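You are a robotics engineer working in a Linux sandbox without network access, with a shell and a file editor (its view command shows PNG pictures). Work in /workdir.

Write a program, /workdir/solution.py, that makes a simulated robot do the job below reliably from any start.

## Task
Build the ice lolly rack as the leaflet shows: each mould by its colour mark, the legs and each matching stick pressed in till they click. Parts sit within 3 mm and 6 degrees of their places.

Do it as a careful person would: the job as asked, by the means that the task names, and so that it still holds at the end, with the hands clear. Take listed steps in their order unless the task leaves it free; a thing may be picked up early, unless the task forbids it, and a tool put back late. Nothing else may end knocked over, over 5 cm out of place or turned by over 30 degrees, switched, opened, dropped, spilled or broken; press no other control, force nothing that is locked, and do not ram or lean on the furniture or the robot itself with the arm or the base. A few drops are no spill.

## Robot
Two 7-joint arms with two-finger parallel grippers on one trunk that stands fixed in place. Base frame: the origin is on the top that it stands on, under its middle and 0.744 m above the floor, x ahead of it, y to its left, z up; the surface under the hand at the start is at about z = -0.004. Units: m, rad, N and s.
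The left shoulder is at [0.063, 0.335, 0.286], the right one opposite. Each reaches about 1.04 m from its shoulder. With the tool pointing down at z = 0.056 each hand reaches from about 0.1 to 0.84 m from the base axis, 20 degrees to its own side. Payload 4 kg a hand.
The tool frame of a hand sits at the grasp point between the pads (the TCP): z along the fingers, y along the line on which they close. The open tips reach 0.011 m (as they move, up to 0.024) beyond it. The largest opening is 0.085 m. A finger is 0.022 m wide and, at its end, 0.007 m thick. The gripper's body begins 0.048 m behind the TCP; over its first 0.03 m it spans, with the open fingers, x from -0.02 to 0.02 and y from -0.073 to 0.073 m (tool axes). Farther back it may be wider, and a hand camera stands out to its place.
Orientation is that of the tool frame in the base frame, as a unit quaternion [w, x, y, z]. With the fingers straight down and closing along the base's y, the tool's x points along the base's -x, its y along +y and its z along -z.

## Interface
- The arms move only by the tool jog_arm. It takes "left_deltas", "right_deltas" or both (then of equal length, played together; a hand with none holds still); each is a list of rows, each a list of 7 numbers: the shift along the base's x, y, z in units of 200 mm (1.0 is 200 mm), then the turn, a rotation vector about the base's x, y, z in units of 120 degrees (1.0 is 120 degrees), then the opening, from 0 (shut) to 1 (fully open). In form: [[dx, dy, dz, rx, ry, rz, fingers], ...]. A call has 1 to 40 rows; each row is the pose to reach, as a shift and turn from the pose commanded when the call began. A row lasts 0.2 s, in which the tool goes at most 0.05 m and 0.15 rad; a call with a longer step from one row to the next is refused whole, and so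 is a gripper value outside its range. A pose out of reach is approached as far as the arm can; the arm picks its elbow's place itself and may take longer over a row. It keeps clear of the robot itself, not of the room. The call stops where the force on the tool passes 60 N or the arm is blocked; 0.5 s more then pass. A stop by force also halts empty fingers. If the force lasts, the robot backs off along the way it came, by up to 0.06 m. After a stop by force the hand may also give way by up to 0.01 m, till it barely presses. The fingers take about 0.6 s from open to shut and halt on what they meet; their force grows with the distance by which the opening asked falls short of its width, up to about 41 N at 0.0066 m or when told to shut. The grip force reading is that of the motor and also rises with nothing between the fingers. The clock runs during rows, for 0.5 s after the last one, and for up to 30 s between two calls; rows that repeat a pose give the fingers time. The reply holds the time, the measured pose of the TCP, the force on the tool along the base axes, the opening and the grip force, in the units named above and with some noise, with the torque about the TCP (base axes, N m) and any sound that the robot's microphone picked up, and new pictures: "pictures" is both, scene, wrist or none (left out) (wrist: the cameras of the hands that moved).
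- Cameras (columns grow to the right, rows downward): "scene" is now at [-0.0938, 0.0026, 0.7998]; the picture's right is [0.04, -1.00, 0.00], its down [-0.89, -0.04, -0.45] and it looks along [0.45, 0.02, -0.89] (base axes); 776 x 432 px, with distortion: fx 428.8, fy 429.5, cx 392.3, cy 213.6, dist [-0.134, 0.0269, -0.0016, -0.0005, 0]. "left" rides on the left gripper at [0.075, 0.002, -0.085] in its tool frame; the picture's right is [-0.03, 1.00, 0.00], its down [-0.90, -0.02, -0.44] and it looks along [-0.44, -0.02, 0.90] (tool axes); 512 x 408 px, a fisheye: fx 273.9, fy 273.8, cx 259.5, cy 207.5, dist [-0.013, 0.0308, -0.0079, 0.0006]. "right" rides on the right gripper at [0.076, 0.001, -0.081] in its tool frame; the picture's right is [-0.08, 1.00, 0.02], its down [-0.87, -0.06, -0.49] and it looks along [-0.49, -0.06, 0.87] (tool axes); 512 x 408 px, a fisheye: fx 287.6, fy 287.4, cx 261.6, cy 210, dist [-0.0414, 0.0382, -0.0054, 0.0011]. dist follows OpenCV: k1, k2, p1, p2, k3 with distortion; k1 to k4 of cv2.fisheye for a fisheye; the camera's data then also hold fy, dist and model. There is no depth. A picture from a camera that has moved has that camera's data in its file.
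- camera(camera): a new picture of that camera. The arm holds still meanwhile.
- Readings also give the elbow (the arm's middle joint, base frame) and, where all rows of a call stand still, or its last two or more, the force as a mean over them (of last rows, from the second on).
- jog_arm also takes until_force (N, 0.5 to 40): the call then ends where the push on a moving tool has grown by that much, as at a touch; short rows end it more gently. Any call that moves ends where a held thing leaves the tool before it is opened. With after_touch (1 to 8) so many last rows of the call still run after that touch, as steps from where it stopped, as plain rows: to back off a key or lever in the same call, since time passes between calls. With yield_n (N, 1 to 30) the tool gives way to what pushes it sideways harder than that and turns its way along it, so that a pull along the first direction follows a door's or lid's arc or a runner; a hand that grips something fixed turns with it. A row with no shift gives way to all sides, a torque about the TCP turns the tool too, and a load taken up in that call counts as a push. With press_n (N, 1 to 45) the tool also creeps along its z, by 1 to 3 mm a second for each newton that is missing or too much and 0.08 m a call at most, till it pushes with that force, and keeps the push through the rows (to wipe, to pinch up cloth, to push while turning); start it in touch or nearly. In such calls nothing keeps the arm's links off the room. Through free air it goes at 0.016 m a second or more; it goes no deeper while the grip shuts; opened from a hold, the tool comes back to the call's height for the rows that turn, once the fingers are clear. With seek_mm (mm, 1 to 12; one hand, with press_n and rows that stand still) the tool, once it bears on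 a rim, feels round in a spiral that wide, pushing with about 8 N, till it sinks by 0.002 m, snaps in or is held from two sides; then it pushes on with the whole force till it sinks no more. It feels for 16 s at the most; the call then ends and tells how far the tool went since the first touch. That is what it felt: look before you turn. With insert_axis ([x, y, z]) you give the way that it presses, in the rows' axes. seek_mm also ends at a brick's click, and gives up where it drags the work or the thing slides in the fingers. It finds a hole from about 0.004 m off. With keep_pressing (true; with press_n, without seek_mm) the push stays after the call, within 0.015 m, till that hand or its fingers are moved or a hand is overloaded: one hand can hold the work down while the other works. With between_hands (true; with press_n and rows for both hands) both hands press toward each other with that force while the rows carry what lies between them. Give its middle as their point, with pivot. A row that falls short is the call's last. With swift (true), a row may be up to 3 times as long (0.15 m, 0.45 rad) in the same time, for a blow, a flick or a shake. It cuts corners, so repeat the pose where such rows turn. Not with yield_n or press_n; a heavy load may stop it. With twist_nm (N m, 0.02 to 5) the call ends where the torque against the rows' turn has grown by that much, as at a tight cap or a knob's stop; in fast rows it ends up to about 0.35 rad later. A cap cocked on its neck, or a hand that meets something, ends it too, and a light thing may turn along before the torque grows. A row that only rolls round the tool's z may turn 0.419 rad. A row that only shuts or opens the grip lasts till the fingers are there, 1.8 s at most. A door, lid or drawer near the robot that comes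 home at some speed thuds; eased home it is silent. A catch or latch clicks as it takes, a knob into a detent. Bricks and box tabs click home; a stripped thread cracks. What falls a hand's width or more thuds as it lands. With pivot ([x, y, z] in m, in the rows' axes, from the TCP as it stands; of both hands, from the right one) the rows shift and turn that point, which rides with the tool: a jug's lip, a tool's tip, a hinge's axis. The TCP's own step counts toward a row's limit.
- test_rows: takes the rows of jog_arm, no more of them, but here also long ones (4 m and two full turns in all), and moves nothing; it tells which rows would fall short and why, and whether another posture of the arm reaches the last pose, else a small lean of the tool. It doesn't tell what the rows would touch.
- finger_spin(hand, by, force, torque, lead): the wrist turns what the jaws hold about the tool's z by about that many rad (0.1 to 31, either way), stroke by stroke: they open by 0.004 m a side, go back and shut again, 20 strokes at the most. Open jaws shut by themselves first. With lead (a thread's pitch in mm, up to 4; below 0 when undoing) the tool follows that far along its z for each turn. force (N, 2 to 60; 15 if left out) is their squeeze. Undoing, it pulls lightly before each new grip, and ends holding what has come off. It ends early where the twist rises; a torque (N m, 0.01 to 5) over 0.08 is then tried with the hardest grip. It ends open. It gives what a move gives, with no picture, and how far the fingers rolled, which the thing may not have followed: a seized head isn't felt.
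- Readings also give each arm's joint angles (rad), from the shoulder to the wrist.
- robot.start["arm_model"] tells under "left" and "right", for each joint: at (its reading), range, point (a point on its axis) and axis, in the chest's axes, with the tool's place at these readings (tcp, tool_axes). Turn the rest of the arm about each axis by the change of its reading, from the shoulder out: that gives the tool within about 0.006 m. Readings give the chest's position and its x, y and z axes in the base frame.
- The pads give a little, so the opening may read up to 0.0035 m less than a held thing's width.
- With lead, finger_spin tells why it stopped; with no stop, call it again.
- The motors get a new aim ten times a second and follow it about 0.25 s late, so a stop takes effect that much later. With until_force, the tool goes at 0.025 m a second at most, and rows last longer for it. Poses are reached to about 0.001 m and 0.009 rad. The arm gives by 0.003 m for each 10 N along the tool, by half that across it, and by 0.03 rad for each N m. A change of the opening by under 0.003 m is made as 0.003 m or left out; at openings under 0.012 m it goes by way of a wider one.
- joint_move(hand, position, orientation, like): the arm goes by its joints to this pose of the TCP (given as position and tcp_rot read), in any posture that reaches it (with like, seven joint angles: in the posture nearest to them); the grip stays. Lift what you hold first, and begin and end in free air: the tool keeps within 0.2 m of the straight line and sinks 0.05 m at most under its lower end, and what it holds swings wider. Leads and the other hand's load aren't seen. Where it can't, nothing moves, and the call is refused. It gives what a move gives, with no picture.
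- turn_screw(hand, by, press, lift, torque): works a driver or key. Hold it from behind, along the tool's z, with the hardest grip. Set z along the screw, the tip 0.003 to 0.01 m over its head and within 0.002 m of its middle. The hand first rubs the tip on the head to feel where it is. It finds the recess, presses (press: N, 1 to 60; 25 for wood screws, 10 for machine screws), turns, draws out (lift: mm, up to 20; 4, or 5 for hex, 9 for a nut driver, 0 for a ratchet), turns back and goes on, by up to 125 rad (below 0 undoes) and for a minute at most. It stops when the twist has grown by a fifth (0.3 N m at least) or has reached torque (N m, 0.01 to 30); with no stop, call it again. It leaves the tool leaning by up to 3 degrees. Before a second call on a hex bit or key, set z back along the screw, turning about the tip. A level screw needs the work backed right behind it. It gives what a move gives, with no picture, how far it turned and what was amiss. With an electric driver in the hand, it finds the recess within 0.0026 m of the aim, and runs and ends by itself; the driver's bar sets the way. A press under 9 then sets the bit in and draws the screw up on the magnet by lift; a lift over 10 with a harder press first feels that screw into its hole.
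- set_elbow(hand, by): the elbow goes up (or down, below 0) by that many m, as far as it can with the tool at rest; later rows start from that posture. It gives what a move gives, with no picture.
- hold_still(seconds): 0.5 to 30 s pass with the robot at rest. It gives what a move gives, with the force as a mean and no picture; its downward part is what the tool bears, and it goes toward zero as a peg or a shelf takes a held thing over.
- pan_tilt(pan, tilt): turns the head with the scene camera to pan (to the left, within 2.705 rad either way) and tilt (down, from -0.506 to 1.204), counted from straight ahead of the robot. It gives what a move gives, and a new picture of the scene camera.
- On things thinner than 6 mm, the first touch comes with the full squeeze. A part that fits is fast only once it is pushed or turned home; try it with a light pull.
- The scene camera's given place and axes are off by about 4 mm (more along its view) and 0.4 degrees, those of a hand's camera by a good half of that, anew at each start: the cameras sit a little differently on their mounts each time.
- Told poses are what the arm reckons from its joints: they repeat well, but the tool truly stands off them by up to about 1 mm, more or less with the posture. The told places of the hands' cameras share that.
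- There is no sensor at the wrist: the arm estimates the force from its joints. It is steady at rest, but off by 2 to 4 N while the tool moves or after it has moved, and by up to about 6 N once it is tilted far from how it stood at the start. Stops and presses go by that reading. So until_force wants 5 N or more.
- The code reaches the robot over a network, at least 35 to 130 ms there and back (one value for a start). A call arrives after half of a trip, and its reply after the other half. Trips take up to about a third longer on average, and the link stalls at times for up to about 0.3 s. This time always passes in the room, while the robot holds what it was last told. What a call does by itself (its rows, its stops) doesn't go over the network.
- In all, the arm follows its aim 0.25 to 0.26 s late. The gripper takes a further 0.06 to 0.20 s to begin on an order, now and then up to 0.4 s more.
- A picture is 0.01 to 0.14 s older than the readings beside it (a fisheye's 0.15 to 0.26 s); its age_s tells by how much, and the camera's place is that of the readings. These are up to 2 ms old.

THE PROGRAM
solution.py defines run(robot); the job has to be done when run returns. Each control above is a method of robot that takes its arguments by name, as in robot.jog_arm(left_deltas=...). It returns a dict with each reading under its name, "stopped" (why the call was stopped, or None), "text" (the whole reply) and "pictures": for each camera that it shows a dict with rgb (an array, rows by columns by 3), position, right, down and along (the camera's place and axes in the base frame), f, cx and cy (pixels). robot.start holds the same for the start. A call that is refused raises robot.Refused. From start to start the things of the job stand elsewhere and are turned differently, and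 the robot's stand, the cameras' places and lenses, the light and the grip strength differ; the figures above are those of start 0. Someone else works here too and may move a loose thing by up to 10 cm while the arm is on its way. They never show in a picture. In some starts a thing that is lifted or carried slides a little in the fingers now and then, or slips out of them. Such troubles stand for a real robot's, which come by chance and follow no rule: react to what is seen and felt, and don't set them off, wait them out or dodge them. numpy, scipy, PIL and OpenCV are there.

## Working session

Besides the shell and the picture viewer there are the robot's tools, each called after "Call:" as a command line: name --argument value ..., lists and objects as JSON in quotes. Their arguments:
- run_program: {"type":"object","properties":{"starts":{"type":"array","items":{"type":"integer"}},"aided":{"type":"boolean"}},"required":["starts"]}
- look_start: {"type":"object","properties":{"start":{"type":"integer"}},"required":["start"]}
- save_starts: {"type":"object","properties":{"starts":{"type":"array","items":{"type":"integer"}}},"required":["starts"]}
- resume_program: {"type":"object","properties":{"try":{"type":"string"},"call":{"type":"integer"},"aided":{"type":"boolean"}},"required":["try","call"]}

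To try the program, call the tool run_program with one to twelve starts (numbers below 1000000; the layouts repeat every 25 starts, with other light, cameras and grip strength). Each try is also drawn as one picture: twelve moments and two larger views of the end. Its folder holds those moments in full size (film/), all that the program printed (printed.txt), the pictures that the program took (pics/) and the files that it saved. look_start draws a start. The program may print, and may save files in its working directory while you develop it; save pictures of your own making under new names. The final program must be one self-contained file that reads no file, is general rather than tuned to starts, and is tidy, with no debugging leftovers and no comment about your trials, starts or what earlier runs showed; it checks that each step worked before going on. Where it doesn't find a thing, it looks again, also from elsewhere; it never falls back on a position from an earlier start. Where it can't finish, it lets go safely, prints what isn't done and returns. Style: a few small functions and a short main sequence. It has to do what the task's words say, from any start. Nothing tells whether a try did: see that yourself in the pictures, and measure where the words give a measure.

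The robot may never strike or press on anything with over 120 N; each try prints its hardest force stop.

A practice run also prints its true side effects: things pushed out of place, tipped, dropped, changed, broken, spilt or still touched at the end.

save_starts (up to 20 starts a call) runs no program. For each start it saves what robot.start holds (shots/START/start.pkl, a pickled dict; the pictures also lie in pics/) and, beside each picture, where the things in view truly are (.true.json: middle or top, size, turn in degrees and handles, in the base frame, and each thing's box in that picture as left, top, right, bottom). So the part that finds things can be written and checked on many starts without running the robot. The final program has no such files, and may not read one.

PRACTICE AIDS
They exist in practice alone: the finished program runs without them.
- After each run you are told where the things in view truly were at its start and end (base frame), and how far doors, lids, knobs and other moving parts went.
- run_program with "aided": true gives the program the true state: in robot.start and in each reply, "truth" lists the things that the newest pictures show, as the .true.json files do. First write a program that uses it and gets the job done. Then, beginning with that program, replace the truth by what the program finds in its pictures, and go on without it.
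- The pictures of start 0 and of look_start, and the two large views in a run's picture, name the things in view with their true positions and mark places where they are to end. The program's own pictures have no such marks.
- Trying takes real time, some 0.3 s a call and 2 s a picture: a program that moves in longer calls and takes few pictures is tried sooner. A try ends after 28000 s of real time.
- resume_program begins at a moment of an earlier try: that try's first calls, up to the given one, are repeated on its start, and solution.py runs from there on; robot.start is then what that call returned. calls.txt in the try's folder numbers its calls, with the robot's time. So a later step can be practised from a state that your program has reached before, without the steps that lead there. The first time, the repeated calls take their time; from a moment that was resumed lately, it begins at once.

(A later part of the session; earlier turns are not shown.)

```bash
cd /workdir && cat p3_*.py p4_*.py
```

```text
# ---------------------------------------------------------------- the things of the set

TUMBLED = [pose((0, 0, z), (tilt, 0, 0)) @ level((0, 0, 0), roll) for z, tilt, roll in
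           product(np.arange(0.02, 0.18, 0.01), np.linspace(0, np.pi, 11), np.arange(4) * np.pi / 4)]


@dataclass(eq=False)
class Thing:
    """Something on the table: its bulk, how it looks, and where it is."""

    name: str
    bulk: Shape
    look: Look = None           # as it is laid out
    fallen: Look = None         # after a fall
    close: Look = None          # from close above, if that tells more
    frame: np.ndarray = None
    built: bool = False         # whether it is a piece of the rack by now

    @property
    def corners(self):
        return apply(self.frame, self.bulk.points)

    @cached_property
    def centre(self):
        return (self.bulk.points.min(0) + self.bulk.points.max(0)) / 2

    @property
    def stands(self):
        return tilt_of(self.frame) < 0.6

    def gap(self, shape, frame):
        return self.bulk.gap(shape, inv(self.frame) @ frame)


@dataclass(eq=False)
class Part(Thing):
    """A thing that is to be built in."""

    anchor: Thing = None        # what it is built onto
    seat: np.ndarray = None     # its place in the anchor's frame
    entry: float = 0.0          # how far over its seat it is clear of the rack
    tips: float = 0.0           # the finger tips' height on it when it is held from above
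    width: float = 0.0          # between the pads then
    passing: tuple = (0, 0)     # the stretch of it where a pinch leaves room for the other hand
    brim: float = 0.0           # the thickness of one that stands up when it lies
    turns: tuple = (0, np.pi)   # the ways round in which it fits
    clicks: bool = False
    tried: list = field(default_factory=list)   # the tool's poses in which it was grasped
    offers: int = 0             # how often it was brought to its place

    @property
    def place(self):
        return (self.anchor.frame if self.anchor.built else self.anchor.place) @ self.seat

    @property
    def wedged(self):
        """Whether it sits so far in that a pull would bring its anchor along."""
        shift = change(self.place, self.frame)[0]
        return self.clicks and self.stands and norm(shift[:2]) < 3 * MM and shift[2] < self.entry / 2


def make_leaflet():
    slope = pose(turn=(0, -np.pi / 3, 0))
    board = ring(297, 420, 0, (148.5, 0))
    wedge = np.vstack([board, apply(inv(slope), ring(150, 420, 0, (75, 0)))])
    return Thing("leaflet", Shape(1, [wedge]), Look(Shape(1, rims=[board]), [slope], step=4 * MM, period=1.0, enough=0.3))


def make_base(scale):
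    sockets = [(x, 0) for x in SOCKETS]
    rims = [ring(18.3, 102.6, 0, at) for at in sockets] + [ring(6.6, 90.8, 0, at)[::-1] for at in sockets]
    bodies = [box(18.3, 102.6, -14, 0, at) for at in sockets] + [box(256, 140, -20, -14)]
    look = Look(Shape(scale, rims=rims), [pose((0, 0, 20 * scale * MM))], enough=0.4)
    close = Look(Shape(scale, rims=rims + [ring(256, 140, -14, radius=6)]), look.rests, "shiny", enough=0.5)
    return Thing("base", Shape(scale, bodies), look, close=close, built=True)


def make_site(scale, base):
    """The space that the finished rack takes."""
    return Part("site", Shape(scale, [box(256, 148, -20, 85), box(190, 128, 85, 141)]), anchor=base, seat=pose())


def make_stand(scale):
    """The tray with the bridge that holds the sticks; the bridge is plain but for its edge and its eight slots."""
    mm = scale * MM
    slots = list(product((-90, -30, 30, 90), (-39, 39), [0]))
    plain = list(product((-114, -60, 0, 60, 114), range(-64, 65, 16), [0]))
    edge = list(product(range(-110, 111, 20), (-72, 72), [0])) + list(product((-122, 122), range(-60, 61, 20), [0]))
    bridge = [box(244, 144, -5, 0)] + [box(5, 144, -64, 0, (x, 0)) for x in (-119.5, 119.5)]
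    rim = [box(4, 322, -70, -59, (x, -77)) for x in (-134, 134)] + [box(272, 4, -70, -59, (0, y)) for y in (-236, 82)]
    tray = np.vstack([ring(272, 322, z, (0, -77), 12) for z in (-70, -59)])
    look = Look(Shape(scale, bridge + [tray], [ring(6, 16, 0, at) for at in slots]), [level((0, 0, 70 * mm), -np.pi / 2)],
                "dark", "plain", guesses=1, enough=0.25, probes=[np.array(plain) * mm, np.array(5 * slots + edge) * mm])
    return Thing("stick stand", Shape(scale, bridge + rim), look)


def make_leg(scale, base, socket):
    mm = scale * MM
    tops = [ring(length, 6, z, (x, 0)) for length, z, x in
            ((7, 0, -41.5), (12, 12, -30), (44, 0, 0), (12, 12, 30), (7, 0, 41.5))]
    bulk = Shape(scale, [box(90, 6, -87, 0)] + [box(16, 6, 0, 12, (x, 0)) for x in (-30, 30)])
    standing = Look(Shape(scale, rims=tops), [pose((0, 0, z * mm)) for z in (88, 92)])
    leans = [pose(turn=(tilt, 0, 0)) for tilt in np.arange(1, 12) * np.pi / 12]
    leans += [pose(turn=(0, roll, 0)) @ pose(turn=(np.pi / 2, 0, 0)) for roll in (-0.5, -0.25, 0.25, 0.5)]
    rests = [raised(lean, z - apply(lean, bulk.points)[:, 2].min()) for z, lean in product((MM, 7 * MM), leans)]
    fallen = Look(bulk, rests, period=2 * np.pi, tilt=0.1, guesses=30)
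    return Part("leg", bulk, standing, fallen, anchor=base, seat=level((socket * mm, 0, 73 * mm), np.pi / 2),
                entry=14 * mm, tips=-28 * MM, width=6 * mm, passing=(0.01, 0.018), clicks=True)


def make_plate(scale, base):
    """It goes on with the teal row at the back, as on the leaflet."""
    mm = scale * MM
    holes = [ring(27, 49, 0, at, 9) for at in HOLES.values()]
    marks = {colour: ring(32, 8, 0, (x, np.sign(y) * 68)) for colour, (x, y) in HOLES.items()}
    slots = [ring(7, 17, 0, at) for at in product(SOCKETS, (-30, 30))]
    look = Look(Shape(scale, rims=[rim[::-1] for rim in [*holes, *marks.values(), *slots]]),
                [pose((0, 0, z * mm)) for z in (8, 16, 24)], step=3 * MM, tilt=0.1,
                marks={colour: corners.mean(0) * mm for colour, corners in marks.items()})
    fallen = replace(look, rests=[rest for rest in TUMBLED if tilt_of(rest) < 0.7 and rest[2, 3] < 0.125], period=2 * np.pi)
    return Part("plate", Shape(scale, [box(252, 148, -4, 0), box(40, 6, 0, 22)]), look, fallen, anchor=base,
                seat=level((0, 0, 77 * mm), 0 if base.frame[0, 1] > 0 else np.pi),
                entry=12 * mm, tips=3.5 * MM, width=6 * mm, turns=(0,))


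def colour_looks(shape, colour, rests, tilt):
    look = Look(shape, rests, colour, colour, 5 * MM, 2 * np.pi, tilt, enough=0.22)
    return look, replace(look, rests=TUMBLED, tilt=0.1, guesses=30)


def make_mould(scale, plate, colour):
    mm = scale * MM
    taper = np.vstack([oval(48, 26, -21), oval(37, 18, -100)])
    shape = Shape(scale, [oval(48, 26, -18, 0), oval(54, 32, -21, -18), taper])
    rests = [pose((0, 0, 103 * mm)), pose((0, 0, 20 * mm), (1.48, 0, 0)), pose((0, 0, 31 * mm), (0, 1.47, 0))]
    mouth = Look(Shape(scale, rims=[oval(43.7, 21.3, 0)]), rests[:1], "dark")
    return Part(colour + " mould", shape, *colour_looks(shape, colour, rests, 0.003), mouth, anchor=plate,
                seat=level(np.append(HOLES[colour], 21) * mm, np.pi / 2), entry=79 * mm, tips=-14 * mm, width=26 * mm,
                passing=(-90 * mm, -50 * mm))


def make_stick(scale, mould, colour):
    mm = scale * MM
    blade = np.vstack([box(14, 3, -59, -5), ring(6, 3, -64)])
    shape = Shape(scale, [oval(22, 10.4, 3, 43), oval(56, 32, 0, 3), oval(43, 22, -5, 0), blade])
    rests = [pose((0, 0, z * mm), (tilt, 0, 0)) for z, tilt in ((75, 0), (18, 1.34), (18, 1.85))]
    return Part(colour + " stick", shape, *colour_looks(shape, colour, rests, 0.03), anchor=mould, seat=pose(),
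                entry=65 * mm, tips=11 * mm, width=10.4 * mm, passing=(-56 * mm, -24 * mm), brim=8 * mm, clicks=True)
# ---------------------------------------------------------------- the arms

OPEN = 0.085
PLAY = 10 * MM          # by which the fingers open wider than what they take
HIGH = 0.30             # the TCP's height when it passes over everything
LINKS = (0.421, 0.314)  # the upper arm and the forearm
WRIST = 0.31            # behind the TCP
CAMERA = (0.07, 0, -0.1)
REACH = (0.25, 0.72)    # of the wrist from the shoulder
COLUMN = 0.15           # how near wrist and camera may come to the post of an arm
TOO_HARD = 12           # the strain of a pose, or cost of a grip, that is not tried


class Hand:
    """One arm: its readings, its moves, its camera and what it holds."""

    def __init__(self, robot, name):
        self.robot, self.name, self.reply = robot, name, robot.start
        self.side = 1 if name == "left" else -1
        self.shoulder = np.add(robot.start["chest position"], robot.start["arm_model"][name]["point"][1])
        self.aim, self.jaws = self.tool, OPEN
        self.camera_error = np.zeros(3)
        self.part = self.hold = self.purpose = None
        self.clicked = False

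    @property
    def tool(self):
        quaternion = np.roll(self.reply[self.name + "_tcp_rot"], -1)
        return pose(self.reply[self.name + "_position"], Rotation.from_quat(quaternion).as_rotvec())

    @property
    def opening(self):
        return self.reply[self.name + "_opening"]

    @property
    def joints(self):
        return self.reply[self.name + "_joint angles"]

    def wrist(self, tool):
        return apply(tool, (0, 0, -WRIST)) - self.shoulder

    def posture(self, tool):
        """The tool's lean from the vertical, and its twist from the camera facing away from the shoulder."""
        axis = np.array([tool[1, 2], -tool[0, 2], 0])
        lean = unit(axis) * np.arctan2(norm(axis), -tool[2, 2])
        return lean, wrap(bearing((pose(turn=-lean) @ tool)[:, 0]) - bearing(tool[:3, 3] - self.shoulder))

    def upright_joints(self, tool):
        """The joint angles for a pose, with the whole arm in one upright plane."""
        (upper, lower), wrist = LINKS, self.wrist(tool)
        bend = np.arccos(np.clip((wrist @ wrist - upper ** 2 - lower ** 2) / (2 * upper * lower), -1, 1))
        stoop = np.arccos(unit(wrist)[2]) - np.arctan2(lower * np.sin(bend), upper + lower * np.cos(bend))
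        nod = np.pi - np.arctan2(tool[:2, 2] @ unit(wrist[:2]), -tool[2, 2]) - stoop - bend
        return np.array([-self.side * bearing(wrist), stoop, 0, bend, 0, nod, -self.side * self.posture(tool)[1]])

    def strain(self, tool, rise=0.0):
        """How awkward a pose, and the way up from it, is for the arm; it grows steeply out of reach."""
        near, far = norm(self.wrist(tool)), norm(self.wrist(raised(tool, rise)))
        nod, twist = np.abs(self.upright_joints(raised(tool, rise))[5:])
        x, y, _ = apply(tool, ((0, 0, -WRIST), CAMERA)).T
        posts = np.hypot(x - self.shoulder[0], np.abs(y) - abs(self.shoulder[1])).min()
        beyond = max(0, COLUMN - posts, REACH[0] - near, far - REACH[1], (twist - 2.8) / 5, (nod - 2.02) / 5)
        wound = max(0, twist - 2.2) * (1 if self.name == "left" else 4)
        return 0.1 * twist + wound + 40 * max(0, far + 0.04 - REACH[1]) + 2000 * beyond

    def arrived(self, goal):
        """Takes in the readings after a move; tells whether it reached the goal."""
        shift, turn = change(self.tool, goal)
        reached = not self.reply["stopped"] and norm(shift) < 2.5 * MM and norm(turn) < 0.03
        self.aim = between(goal, self.tool, 0.3 if reached else 1)
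        self.clicked |= any(sound in str(self.reply.get("heard")) for sound in ("snap", "click"))
        if self.part:
            self.part.frame = self.tool @ self.hold
            if self.opening < 1.5 * MM:
                part, self.part = self.part, None
                raise Failed(f"the {part.name} slipped out of the fingers")
        return reached

    def play(self, frames, **options):
        """Plays one row for each pose; tells whether the last one was reached."""
        changes = [change(self.aim, frame) for frame in frames]
        rows = [np.hstack([shift / 0.2, turn / np.radians(120), self.jaws / OPEN]).tolist() for shift, turn in changes]
        self.reply = self.robot.jog_arm(**{self.name + "_deltas": rows}, **options)
        return self.arrived(frames[-1])

    def swing(self, tool):
        """Goes by the joints, with the whole arm in one upright plane; tells whether it could."""
        quaternion = np.roll(Rotation.from_matrix(tool[:3, :3]).as_quat(), 1)
        try:
            self.reply = self.robot.joint_move(hand=self.name, position=tool[:3, 3].tolist(),
                                               orientation=quaternion.tolist(), like=self.upright_joints(tool).tolist())
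        except self.robot.Refused:
            return False
        return self.arrived(tool)

    def tip(self, goal):
        """Tips the tool far up or down, by the joints where it can, so that the wrist does not flip."""
        for tool in [between(self.aim, goal, share) for share in (0.25, 0.5, 0.75, 1)]:
            if not self.swing(tool):
                self.go(tool)

    def unwind(self):
        """Brings the arm, however it stands, into an upright plane, with the wrist clear of its stops."""
        at, twist = self.aim[:3, 3], np.clip(-self.side * self.joints[6], -2, 2)
        self.swing(downward(at, bearing(at - self.shoulder) + twist))

    def lift_elbow(self):
        """Brings the elbow back up if it has swung out to a side; the right one has a wall beside it."""
        elbow, wrist = self.reply[self.name + "_elbow"] - self.shoulder, self.wrist(self.tool)
        leftward = norm(elbow[:2]) * np.sin(bearing(elbow) - bearing(wrist))
        if abs(self.joints[2]) > 1.2 or abs(leftward) > 0.06 or (self.name == "right" and leftward < -0.025):
            if self.aim[2, 3] < HIGH - 0.01 or not self.swing(self.aim):
                self.reply = self.robot.set_elbow(hand=self.name, by=0.1)

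    def follow(self, goals, stride=0.045, **options):
        """Goes straight from goal to goal; tells whether it got to the end."""
        frames = []
        for start, goal in zip([self.aim] + goals, goals):
            shift, turn = change(start, goal)
            count = int(max(norm(shift) / stride, norm(turn) / 0.14)) + 1
            frames += [between(start, goal, (k + 1) / count) for k in range(count)]
        return all(self.play([*stretch, stretch[-1]], **options) for stretch in np.array_split(frames, len(frames) // 39 + 1))

    def go(self, *goals):
        """Moves through free air."""
        if self.follow(list(goals)):
            return
        if self.reply["stopped"] or apart(self.tool, goals[-1]) > 0.02 or not self.follow([goals[-1]]):
            raise Failed(f"the {self.name} arm did not get where it should")

    def feel(self, goal, slowly=0.018):
        """Goes on, the last of the way slowly, till the goal or a touch that is felt twice; gives the way that is left."""
        for _ in range(2):
            way = apart(self.aim, goal)
            near = way < slowly + 3 * MM or self.follow([between(goal, self.aim, slowly / way)], 5 * MM, until_force=8)
            if near and self.follow([goal], max(MM, slowly / 35), until_force=6):
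                break
        return apart(self.tool, goal)

    def rub(self, goal):
        """Aims at a pose while the tool bears on something; gives how far it stays above it."""
        self.play([between(self.aim, goal, 0.5), goal, goal])
        self.aim = goal
        return self.tool[2, 3] - goal[2, 3]

    def overhead(self, tool, height):
        """The pose at that height, or as high as the arm reaches there."""
        wrist = self.wrist(tool)
        headroom = np.sqrt(max(0, REACH[1] ** 2 - wrist[:2] @ wrist[:2])) - wrist[2]
        return raised(tool, min(height - tool[2, 3], max(headroom, 0)))

    def rise(self):
        if self.aim[2, 3] < HIGH - 0.01:
            self.go(self.overhead(self.aim, HIGH))

    def travel(self, goal, height=HIGH):
        """Up, across and down; it bends round the arm's own column and unwinds the wrist."""
        if norm(self.wrist(goal)) > REACH[1] + 6 * MM:
            raise Failed(f"the {self.name} arm does not reach that far")
        start, end = self.aim[:3, 3] - self.shoulder, goal[:3, 3] - self.shoulder
        (lean, twist), (end_lean, end_twist) = self.posture(self.aim), self.posture(goal)
        joint = -self.side * self.joints[6]
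        yaw, end_yaw = bearing(start) + joint + wrap(twist - joint), bearing(end) + end_twist
        length = norm((end - start)[:2])
        count = int(max(length / 0.036, (norm(end_lean - lean) + abs(end_yaw - yaw)) / 0.135)) + 1
        path = []
        for share in np.linspace(0, 1, count + 1):
            at = (start + (end - start) * share)[:2]
            berth = min(0.3, norm(start[:2]) + share * length / 2, norm(end[:2]) + (1 - share) * length / 2)
            at = np.append(self.shoulder[:2] + unit(at) * max(norm(at), berth), 0)
            frame = pose(at, lean + (end_lean - lean) * share) @ downward((0, 0, 0), yaw + (end_yaw - yaw) * share)
            path.append(self.overhead(frame, np.interp(share, (0, 1), np.maximum(height, (self.aim[2, 3], goal[2, 3])))))
        for stretch in np.array_split(path, len(path) // 13 + 1):
            self.go(*stretch)
            self.lift_elbow()
        self.go(goal)

    def set_jaws(self, opening):
        self.jaws = min(opening, OPEN)
        self.play([self.aim] * 3)

    def press(self, force, **options):
        self.play([self.aim] * 10, press_n=force, insert_axis=[0, 0, -1], **options)

    def release(self):
        self.part = None
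        self.set_jaws(self.opening + PLAY)
        self.go(self.overhead(self.aim, self.aim[2, 3] + 0.06))

    def look(self):
        self.play([self.aim], pictures="wrist")
        return self.corrected(View(self.reply["pictures"][self.name], self.tool, self.opening))

    def corrected(self, view):
        view.frame = pose(-view.tool[:3, :3] @ self.camera_error) @ view.told
        return view

    def calibrate(self, views):
        """Finds how the camera sits on its bracket from where it sees the open fingers' pads."""
        pads = Shape(1, rims=[ring(25, 37, z, (1, -9.7), 4) for z in (-42.6, 42.6)])
        for view in views:
            view.frame = inv(view.tool) @ view.told
            view.hide_behind([])
        match = fit(pads, pose(turn=(np.pi / 2, 0, 0)), views, "dark", (0.004, 0.004, 0.004, 0, 0, 0, 0),
                    (14, 10, 8, 6, 4, 3, 2, 2))
        self.camera_error = match.frame[:3, 3]
        for view in views:
            self.corrected(view)
```

```bash
cd /workdir && cat p5_*.py p6_*.py
```

```text
# ---------------------------------------------------------------- finding things

SIZES = np.arange(0.92, 1.09, 0.02)
ROOM = (0.17, 0.57)     # behind the leaflet's foot and right of its middle, before a wall may come
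HOVER = 0.215           # the TCP's height over the table for a close look
NUDGED = (0.003, 0.003, 0, 0, 0, 0.03)      # how far the rack may have shifted and turned since it was seen


class Scene:
    """The two hands, and the things that they have found."""

    def __init__(self, robot):
        self.hands = self.left, self.right = Hand(robot, "left"), Hand(robot, "right")
        self.things, self.legs, self.moulds, self.sticks = [], [], [], []
        self.table, self.middle = -0.004, np.array([0.33, 0, 0])
        self.chance = np.random.default_rng(0)

    @property
    def parts(self):
        """The parts in the leaflet's order."""
        return self.legs and self.legs + [self.plate] + self.moulds + self.sticks

    @property
    def free_hands(self):
        return [hand for hand in self.hands if not hand.part]

    def others(self, *these):
        return [thing for thing in self.things if thing.frame is not None and thing not in these]

    def clearance(self, shape, frame, *these):
        """The distance from a shape to the nearest thing but these."""
        points = apply(frame, shape.points)
        low, high = points.min(0) - 0.03, points.max(0) + 0.03
        return min((thing.gap(shape, frame) for thing in self.others(*these)
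                    if (thing.corners.max(0) > low).all() and (thing.corners.min(0) < high).all()), default=1)

    def indoors(self, points, margin=0.0):
        """The points, drawn in to keep that margin from the walls."""
        low, high = (-9, margin - ROOM[1], -9), (ROOM[0] - margin, 9, 9)
        return apply(self.room, np.clip(apply(inv(self.room), points), low, high))

    def nearest_hand(self, at):
        return min(self.hands, key=lambda hand: bool(hand.part) + norm(at[:2] - hand.shoulder[:2]))

    def approach(self, hand, tool):
        """Sends the other hand out of the way, and this one to the pose."""
        other = self.right if hand is self.left else self.left
        aside = max(other.side * frame[1, 3] for frame in (tool, hand.aim, pose(self.middle))) + 0.4
        aside = min(aside, other.side * self.middle[1] + (0.8 if other is self.left else 0.42))
        if other.side * other.aim[1, 3] < aside - 0.05 or other.aim[2, 3] < HIGH - 0.01:
            other.travel(downward((0.33, other.side * max(aside, 0.2), HIGH + 0.03), 0))
        shift, turn = change(hand.aim, tool)
        if norm(shift[:2]) < 0.05 and norm(turn) < 0.4:
            hand.go(tool)
        else:
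            hand.travel(tool)

    def look_at(self, hand, at, twist, back):
        """A view of a spot from that side and that far back, as near as the arm and the room allow."""
        yaw = bearing(at - hand.shoulder) + twist
        spot = self.indoors(apply(level((*at[:2], self.table), yaw), (back, 0, 0)), 0.13)
        out = (spot - hand.shoulder)[:2]
        spot[:2] = hand.shoulder[:2] + unit(out) * np.clip(norm(out), 0.24, 0.62)
        tool = raised(downward(spot, bearing(out) + np.clip(wrap(yaw - bearing(out)), -2.3, 2.3)), HOVER)
        while tool[2, 3] < HIGH and self.clearance(gripper(OPEN), tool) < 0.025:
            tool = raised(tool, 0.02)
        if not hand.part:
            hand.rise()
            hand.jaws = OPEN
        self.approach(hand, tool)
        return hand.look()

    def circle(self, hand, at, count=3, back=0.06):
        twists = np.linspace(-2, 2, count) + self.chance.uniform(-0.3, 0.3)
        return [self.look_at(hand, at, twist, back) for twist in twists]

    def sweep(self):
        """Views of the table on both sides of the base."""
        return [view for hand in self.hands for view in self.circle(hand, self.middle + (0.02, hand.side * 0.32, 0), 5, 0.14)]

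    def screened(self, views, *these):
        """The views, with all but these things blanked out."""
        for view in views:
            view.hide_behind([(gripper(view.opening), view.tool)] + [(t.bulk, t.frame) for t in self.others(*these)])
        return views

    def find(self, thing, views, area, may_have_fallen=False):
        """Finds a thing in the area, but not where its like is known to be; tells whether it is there."""
        def vacant(frame):
            return all(norm(apply(frame, thing.centre) - apply(other.frame, other.centre)) > 0.03
                       for other in self.others(thing) if other in self.parts and other.look.channel == look.channel)

        look, views = thing.look, self.screened(views, thing)
        match = recognise(look, views, area, self.table, vacant)
        if may_have_fallen and thing.fallen and match.support < look.enough + 0.22:
            area = around(match.frame[:3, 3], 0.08) if look.cue in HUES else area
            fallen = recognise(thing.fallen, views, area, self.table, vacant)
            if fallen.support > 1.3 * match.support:
                look, match = thing.fallen, fallen
        thing.frame = match.frame if match.support >= look.enough and vacant(match.frame) else None
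        return thing.frame is not None

    def find_pair(self, mould, stick, views):
        """Finds the two parts of a colour; the one that shows better gets its place first."""
        areas = {mould: self.beside_base(0.62, 0.15), stick: self.beside_base(0.05, 0.8)}
        views = self.screened(views)
        for part in sorted(areas, key=lambda part: -recognise(part.look, views, areas[part], self.table).support):
            self.find(part, views, areas[part])

    def find_legs(self, views):
        """Finds the legs; the one nearer to the base is to go first, into the socket where it is less in the way."""
        for leg in self.legs:
            self.find(leg, views, self.beside_base(-0.1, 0.55))
        frames = sorted((leg.frame for leg in self.legs), key=lambda frame: np.inf if frame is None else frame[1, 3])
        self.legs.sort(key=lambda leg: (self.covered(leg), leg.place[1, 3]))
        for leg, frame in zip(self.legs, frames):
            leg.frame = frame

    def covered(self, part):
        """Whether the plate lies over a leg's socket."""
        return part in self.legs and self.plate.frame is not None and self.plate.gap(part.bulk, part.place) < 8 * MM

    def check(self, thing, views, slack, axes=np.eye(3)):
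        """Corrects a thing's pose from close views; tells whether it is seen there."""
        look = (thing.close if thing.stands else thing.fallen) or thing.look
        match = fit(look.shape, thing.frame, self.screened(views, thing), look.channel, (*slack, 0),
                    (10, 8, 6, 4, 3, 2, 2), axes)
        if match.support >= look.enough:
            self.shift(thing, match.frame @ inv(thing.frame))
        return match.support >= look.enough

    def shift(self, thing, by):
        """Moves a thing's pose, with all that is built onto it."""
        thing.frame = by @ thing.frame
        for part in self.parts:
            if part.built and part.anchor is thing:
                self.shift(part, by)

    def beside_base(self, right, left):
        return (0.05, self.middle[0] + 0.35), (self.middle[1] - right, self.middle[1] + left)

    def search(self, thing):
        """Looks for a thing from all round its last place, then all over the table."""
        if thing.frame is not None:
            at = thing.frame[:3, 3]
            if self.find(thing, self.circle(self.nearest_hand(at), at), around(at, 0.16), True):
                return
        if not self.find(thing, self.sweep(), self.beside_base(0.62, 0.8), True):
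            raise Failed(f"the {thing.name} is not to be seen")

    def find_rack(self):
        """Looks from all round where the rack stands, by its base or, once that is on, its plate."""
        top = self.plate if self.plate.built else self.base
        at = top.frame[:3, 3]
        views = self.circle(self.nearest_hand(at), at)
        if self.check(top, views, NUDGED):
            return
        look = replace(top.close or top.look, rests=[moved_to(top.frame, at * (0, 0, 1))], tilt=0)
        views = self.screened(views, *(thing for thing in self.things if thing.built))
        rough = recognise(look, views, around(at, 0.13), 0).frame
        guesses = [raised(rough, at[2] - rough[2, 3]) @ pose((x * MM, 0, 0)) for x in range(-15, 16, 3)]
        match = max((fit(look.shape, guess, views, look.channel, (*NUDGED, 0)) for guess in guesses),
                    key=lambda match: match.support)
        if match.support < 0.7 * look.enough:
            raise Failed("the rack is not to be seen")
        self.shift(self.base, match.frame @ inv(top.frame))

    def measure_base(self, views, area):
        """Finds the base, and from it the table's height; gives the size of the set."""
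        self.things = []
        views, slack = self.screened(views), (0.01, 0.01, 0.01, 0, 0, 0.1, 0.03)
        matches = [fit(look.shape, recognise(look, views, area, self.table).frame, views, "white", slack, (4, 3, 2, 2))
                   for look in (make_base(size).look for size in SIZES)]
        size, match = max(zip(SIZES, matches), key=lambda pair: pair[1].support)
        size *= norm(match.frame[:3, 0])
        self.base = make_base(size)
        if match.support < self.base.look.enough:
            raise Failed("the base is not to be seen")
        self.base.frame = level(match.frame[:3, 3], bearing(match.frame[:, 0]))
        self.table = self.base.corners[:, 2].min()
        self.middle = np.append(self.base.frame[:2, 3], self.table)
        self.things = [self.base]
        return size

    def map_ground(self, views):
        """Notes for spots all over the table how far it is bare around them."""
        evidence = Evidence(self.screened(views), "plain", self.beside_base(0.6, 0.7), 4 * MM, 0)
        layer = evidence.layer(round(self.table / evidence.step))
        bare = (layer < 0) & (cv2.blur(layer, (3, 3)) > np.median(layer) - 0.2)
        self.bare = cv2.distanceTransform(bare.astype(np.uint8), cv2.DIST_L2, 5)[::3, ::3].ravel() * evidence.step
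        self.spots = np.array(list(product(evidence.xs[::3], evidence.ys[::3], [self.table])))

    def free_spot(self, part, hands):
        """A bare place on the table, clear of all other things, that these hands reach."""
        things = self.others(part) + [replace(self.site, frame=self.site.place)]
        room = np.min([thing.bulk.distance(apply(inv(thing.frame), self.spots + (0, 0, z))) - z / 3
                       for thing in things for z in (0.02, 0.06)] + [self.bare], axis=0)
        reach = np.array([norm((self.spots - hand.shoulder)[:, :2], axis=1) for hand in hands])
        fair = ((reach > 0.28) & (reach < 0.64)).all(0) & (norm(self.indoors(self.spots, 0.12) - self.spots, axis=1) < MM)
        worth = np.minimum(room, 0.05 + room / 5) + 0.03 * hands[0].side * self.spots[:, 1]
        return self.spots[np.argmax(np.where(fair & (self.spots[:, 0] > 0.16), worth, -1))]

    def overview(self):
        """Views of the whole table from high up, by which the cameras are also set right."""
        views = []
        for hand, spots in ((self.left, (0.45, 0.15)), (self.right, (-0.3, -0.05))):
            hand.unwind()
            hand.jaws = OPEN
            for y, twist in zip(spots, self.chance.uniform(-0.3, 0.3) + np.array([0, hand.side])):
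                self.approach(hand, downward((0.38, y, HIGH + 0.02), twist))
                views.append(hand.look())
            hand.calibrate(views[-2:])
        return views

    def survey(self):
        """Finds the base, the leaflet, the stick stand and as many of the parts as are in sight."""
        views = self.overview()
        self.measure_base(views, ((0.15, 0.55), (-0.45, 0.45)))
        leaflet = make_leaflet()
        if not self.find(leaflet, views, around(self.middle + (0.2, 0, 0), 0.15)):
            raise Failed("the leaflet is not to be seen")
        self.things.append(leaflet)
        self.room = level(leaflet.frame[:3, 3], bearing(leaflet.frame[:, 0]))
        views += self.circle(self.nearest_hand(self.middle), self.middle) + self.sweep()
        size = self.measure_base(views, around(self.middle, 0.03))
        self.stand, self.site, self.plate = make_stand(size), make_site(size, self.base), make_plate(size, self.base)
        self.legs = [make_leg(size, self.base, socket) for socket in SOCKETS]
        self.moulds = [make_mould(size, self.plate, colour) for colour in HUES]
        self.sticks = [make_stick(size, mould, colour) for mould, colour in zip(self.moulds, HUES)]
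        self.things += [leaflet, self.stand] + self.parts
        self.find(self.stand, views, self.beside_base(-0.15, 0.55))
        self.find(self.plate, views, self.beside_base(0.55, 0))
        self.find_legs(views)
        for mould, stick in zip(self.moulds, self.sticks):
            self.find_pair(mould, stick, views)
        self.map_ground(views)
# ---------------------------------------------------------------- choosing a grip

SKIM = 14 * MM          # by which a part is lifted before it is drawn out sideways
CARRY = {"left": 2, "right": 2.4}   # the cost of a grip that only serves to lay a part down elsewhere


@dataclass
class Grip:
    """A way to take a part: the tool's pose, the width between the pads, and how bad a way it is."""

    hand: Hand
    tool: np.ndarray
    width: float
    cost: float
    purpose: str            # what can be done with the part then: "seat", "pass" or "carry"
    out: np.ndarray = None  # the move after which the part can be lifted freely


def by_tips(tips, width):
    return tips @ pose((0, 0, -tip_reach(width)))


def seating_pose(hand, part, hold):
    """The tool's pose when the part sits in its place, the easier way round."""
    return min((part.place @ level((0, 0, 0), turn) @ inv(hold) for turn in part.turns),
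               key=lambda tool: hand.strain(tool, part.entry + 0.03))


def top_grips(part, hands):
    """Ways to take a standing part so that it can be put straight in, or else nearer to the other hand."""
    for hand, flip, pitch, roll in product(hands, (0, np.pi), np.arange(-3, 4) * 0.17, (0, -0.12, 0.12)):
        tips = pose((0, 0, part.tips + 11 * MM * abs(pitch)), (roll, pitch, 0)) @ downward((0, 0, 0), flip)
        hold = inv(by_tips(tips, part.width))
        tool = part.frame @ inv(hold)
        cost = abs(pitch) + 5 * abs(roll)
        seating = hand.strain(seating_pose(hand, part, squared(hold)), part.entry + 0.03)
        crossing = max(0, hand.side * (part.place[1, 3] - tool[1, 3]))
        yield Grip(hand, tool, part.width, cost + seating + 3 * crossing, "seat")
        yield Grip(hand, tool, part.width, cost + 3 * CARRY[hand.name], "carry")


def waists(part):
    """Level frames across a lying part, with its width there and a cost, where it would not slide out of a pinch."""
    points, axis = apply(part.frame, part.bulk.samples[:, 0]), part.frame[:3, 2]
    for skew, along in product(np.arange(-5, 7) * np.pi / 12, np.arange(-91, 50, 5) * MM):
        line = level(part.frame[:3, 3], bearing(axis) + skew) @ pose((along, 0, 0))
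        x, y, z = apply(inv(line), points).T
        core, padded = np.abs(x) < 5 * MM, np.abs(x) < 13 * MM
        if core.sum() < 8 or np.ptp(y[padded]) > min(np.ptp(y[core]) + 5 * MM, OPEN - 2 * MM):
            continue
        low, high = y[padded].min(), y[padded].max()
        height = min(z[padded & (np.abs(y - side) < MM)].mean() for side in (low, high))
        cost = 0.6 * bool(skew) + 100 * (0.026 - np.ptp(x[padded]) + high - low - np.ptp(y[core]))
        yield line @ pose((0, (low + high) / 2, height)), high - low, cost, None if skew else along


def pinches(part, hands):
    """Ways to pinch a lying part from above."""
    floor, (first, last) = part.corners[:, 2].min(), part.passing
    for (waist, width, cost, along), pitch, depth in product(waists(part), np.arange(-3, 4) * 0.22, (0.01, 0.004)):
        tips = raised(waist, max(-depth, floor + (1.5 + 11 * abs(pitch)) * MM - waist[2, 3]))
        if tips[2, 3] > waist[2, 3] + 5 * MM * abs(pitch):
            continue
        cost += abs(pitch) + 120 * (0.01 + tips[2, 3] - waist[2, 3])
        for hand, flip in product(hands, (0, np.pi)):
            tool = by_tips(tips @ pose(turn=(0, pitch, 0)) @ downward((0, 0, 0), flip), width)
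            dip = -tool[:3, 2] @ part.frame[:3, 2]
            passes = hand.name == "left" and not flip and -0.36 < dip < 0.26 and along and first <= along <= last
            extra = 3 * max(dip, 0) + 20 * abs(along - (first + last) / 2) if passes else CARRY[hand.name]
            yield Grip(hand, tool, width, cost + extra, "pass" if passes else "carry")


def brim_pinches(part, hands):
    """Ways to pinch a lying part's brim by its faces, for which no room is needed beside it."""
    axis = part.frame[:3, 2]
    hub = level(part.frame[:3, 3], bearing(axis)) @ pose(turn=(0, tilt_of(part.frame) - np.pi / 2, 0))
    for hand, flip, pitch in product(hands if part.brim else (), (-np.pi / 2, np.pi / 2), np.arange(-3, 4) * 0.22):
        tips = hub @ downward((-MM, 0, 0), flip) @ pose(turn=(0, pitch, 0)) @ pose((0, 0, -part.brim * (1 + 0.7 * abs(pitch))))
        yield Grip(hand, by_tips(tips, part.brim), part.brim, 0.9 + abs(pitch) + CARRY[hand.name], "carry")


def squared(hold):
    """The hold after the pads have turned the part square to them and centred it."""
    axis = max(hold[:3, :3].T, key=lambda axis: abs(axis[1]))
    hold = pose(turn=np.cross(axis, (0, np.sign(axis[1]), 0))) @ hold
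    return moved_to(hold, hold[:3, 3] * (1, 0, 1))


def tightness(gap):
    return 2 * max(0, 1 - gap / (5 * MM)) ** 2


def crowding(scene, tool, width, *these):
    """How near the gripper comes on its way down to the table, the walls and all things but these."""
    shape = gripper(min(width + PLAY, OPEN))
    points = apply(tool, shape.points)
    overhang, gap = norm(scene.indoors(points) - points, axis=1).max(), 1
    for by in (0, 0.025, 0.05, 0.08):
        gap = min(gap, scene.clearance(shape, raised(tool, by), *these))
        if gap < -1.5 * MM or overhang > 0.03 or points[:, 2].min() < scene.table - 3 * MM:
            return np.inf
    return tightness(gap) + 50 * overhang


def ways_out(scene, part):
    """Moves, with their costs, that draw a part out from under whatever is over it."""
    def gap(frame):
        return scene.clearance(part.bulk, frame, part)

    def free(frame):
        return all(gap(raised(frame, by)) > 6 * MM for by in np.arange(0.01, 0.12, 0.01))

    lifted = raised(part.frame, SKIM)
    if part.stands or free(lifted):
        return [(0, raised(pose(), SKIM))]
    ways = []
    for heading, curve in product(np.arange(12) * np.pi / 6, (0, -20, 20)):
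        cost = 0.02 * abs(curve)
        for far in np.arange(0.01, 0.13, 0.01):
            at = apply(level(lifted[:3, 3], heading), (far, 0, 0))
            frame = moved_to(level((0, 0, 0), curve * far) @ lifted, at)
            cost += 0.05 + 0.2 * tightness(gap(frame))
            if free(frame):
                ways.append((cost, frame @ inv(part.frame)))
                break
    return sorted(ways, key=lambda way: way[0])[:12]


def best_grip(scene, part, hands):
    """The grip that costs least; one like a grip that has been tried costs more."""
    best, ways = Grip(None, None, 0, TOO_HARD, None), ways_out(scene, part)
    grips = top_grips(part, hands) if part.stands else [*pinches(part, hands), *brim_pinches(part, hands)]
    for grip in sorted(grips, key=lambda grip: grip.cost):
        if grip.cost >= best.cost:
            break
        repeats = sum(norm(tool - grip.tool) < 0.4 and apart(tool, grip.tool) < 8 * MM for tool in part.tried)
        grip.cost += grip.hand.strain(grip.tool, 0.09) + repeats / 2
        if grip.cost < best.cost:
            grip.cost += crowding(scene, grip.tool, grip.width)
        for cost, out in ways:
            for share in (1, 0.33, 0.67):
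                if 0 < cost < best.cost - grip.cost:
                    tool = between(raised(part.frame, SKIM), out @ part.frame, share) @ inv(part.frame) @ grip.tool
                    cost += (grip.hand.strain(tool, 0.15) + crowding(scene, tool, grip.width - PLAY, part)) / 2
            if cost < best.cost - grip.cost:
                best = replace(grip, cost=grip.cost + cost, out=out)
    return best


def chosen_grip(scene, part):
    grip = best_grip(scene, part, scene.free_hands)
    if grip.hand is None:
        raise Failed(f"there is no room to take the {part.name}")
    return grip
```

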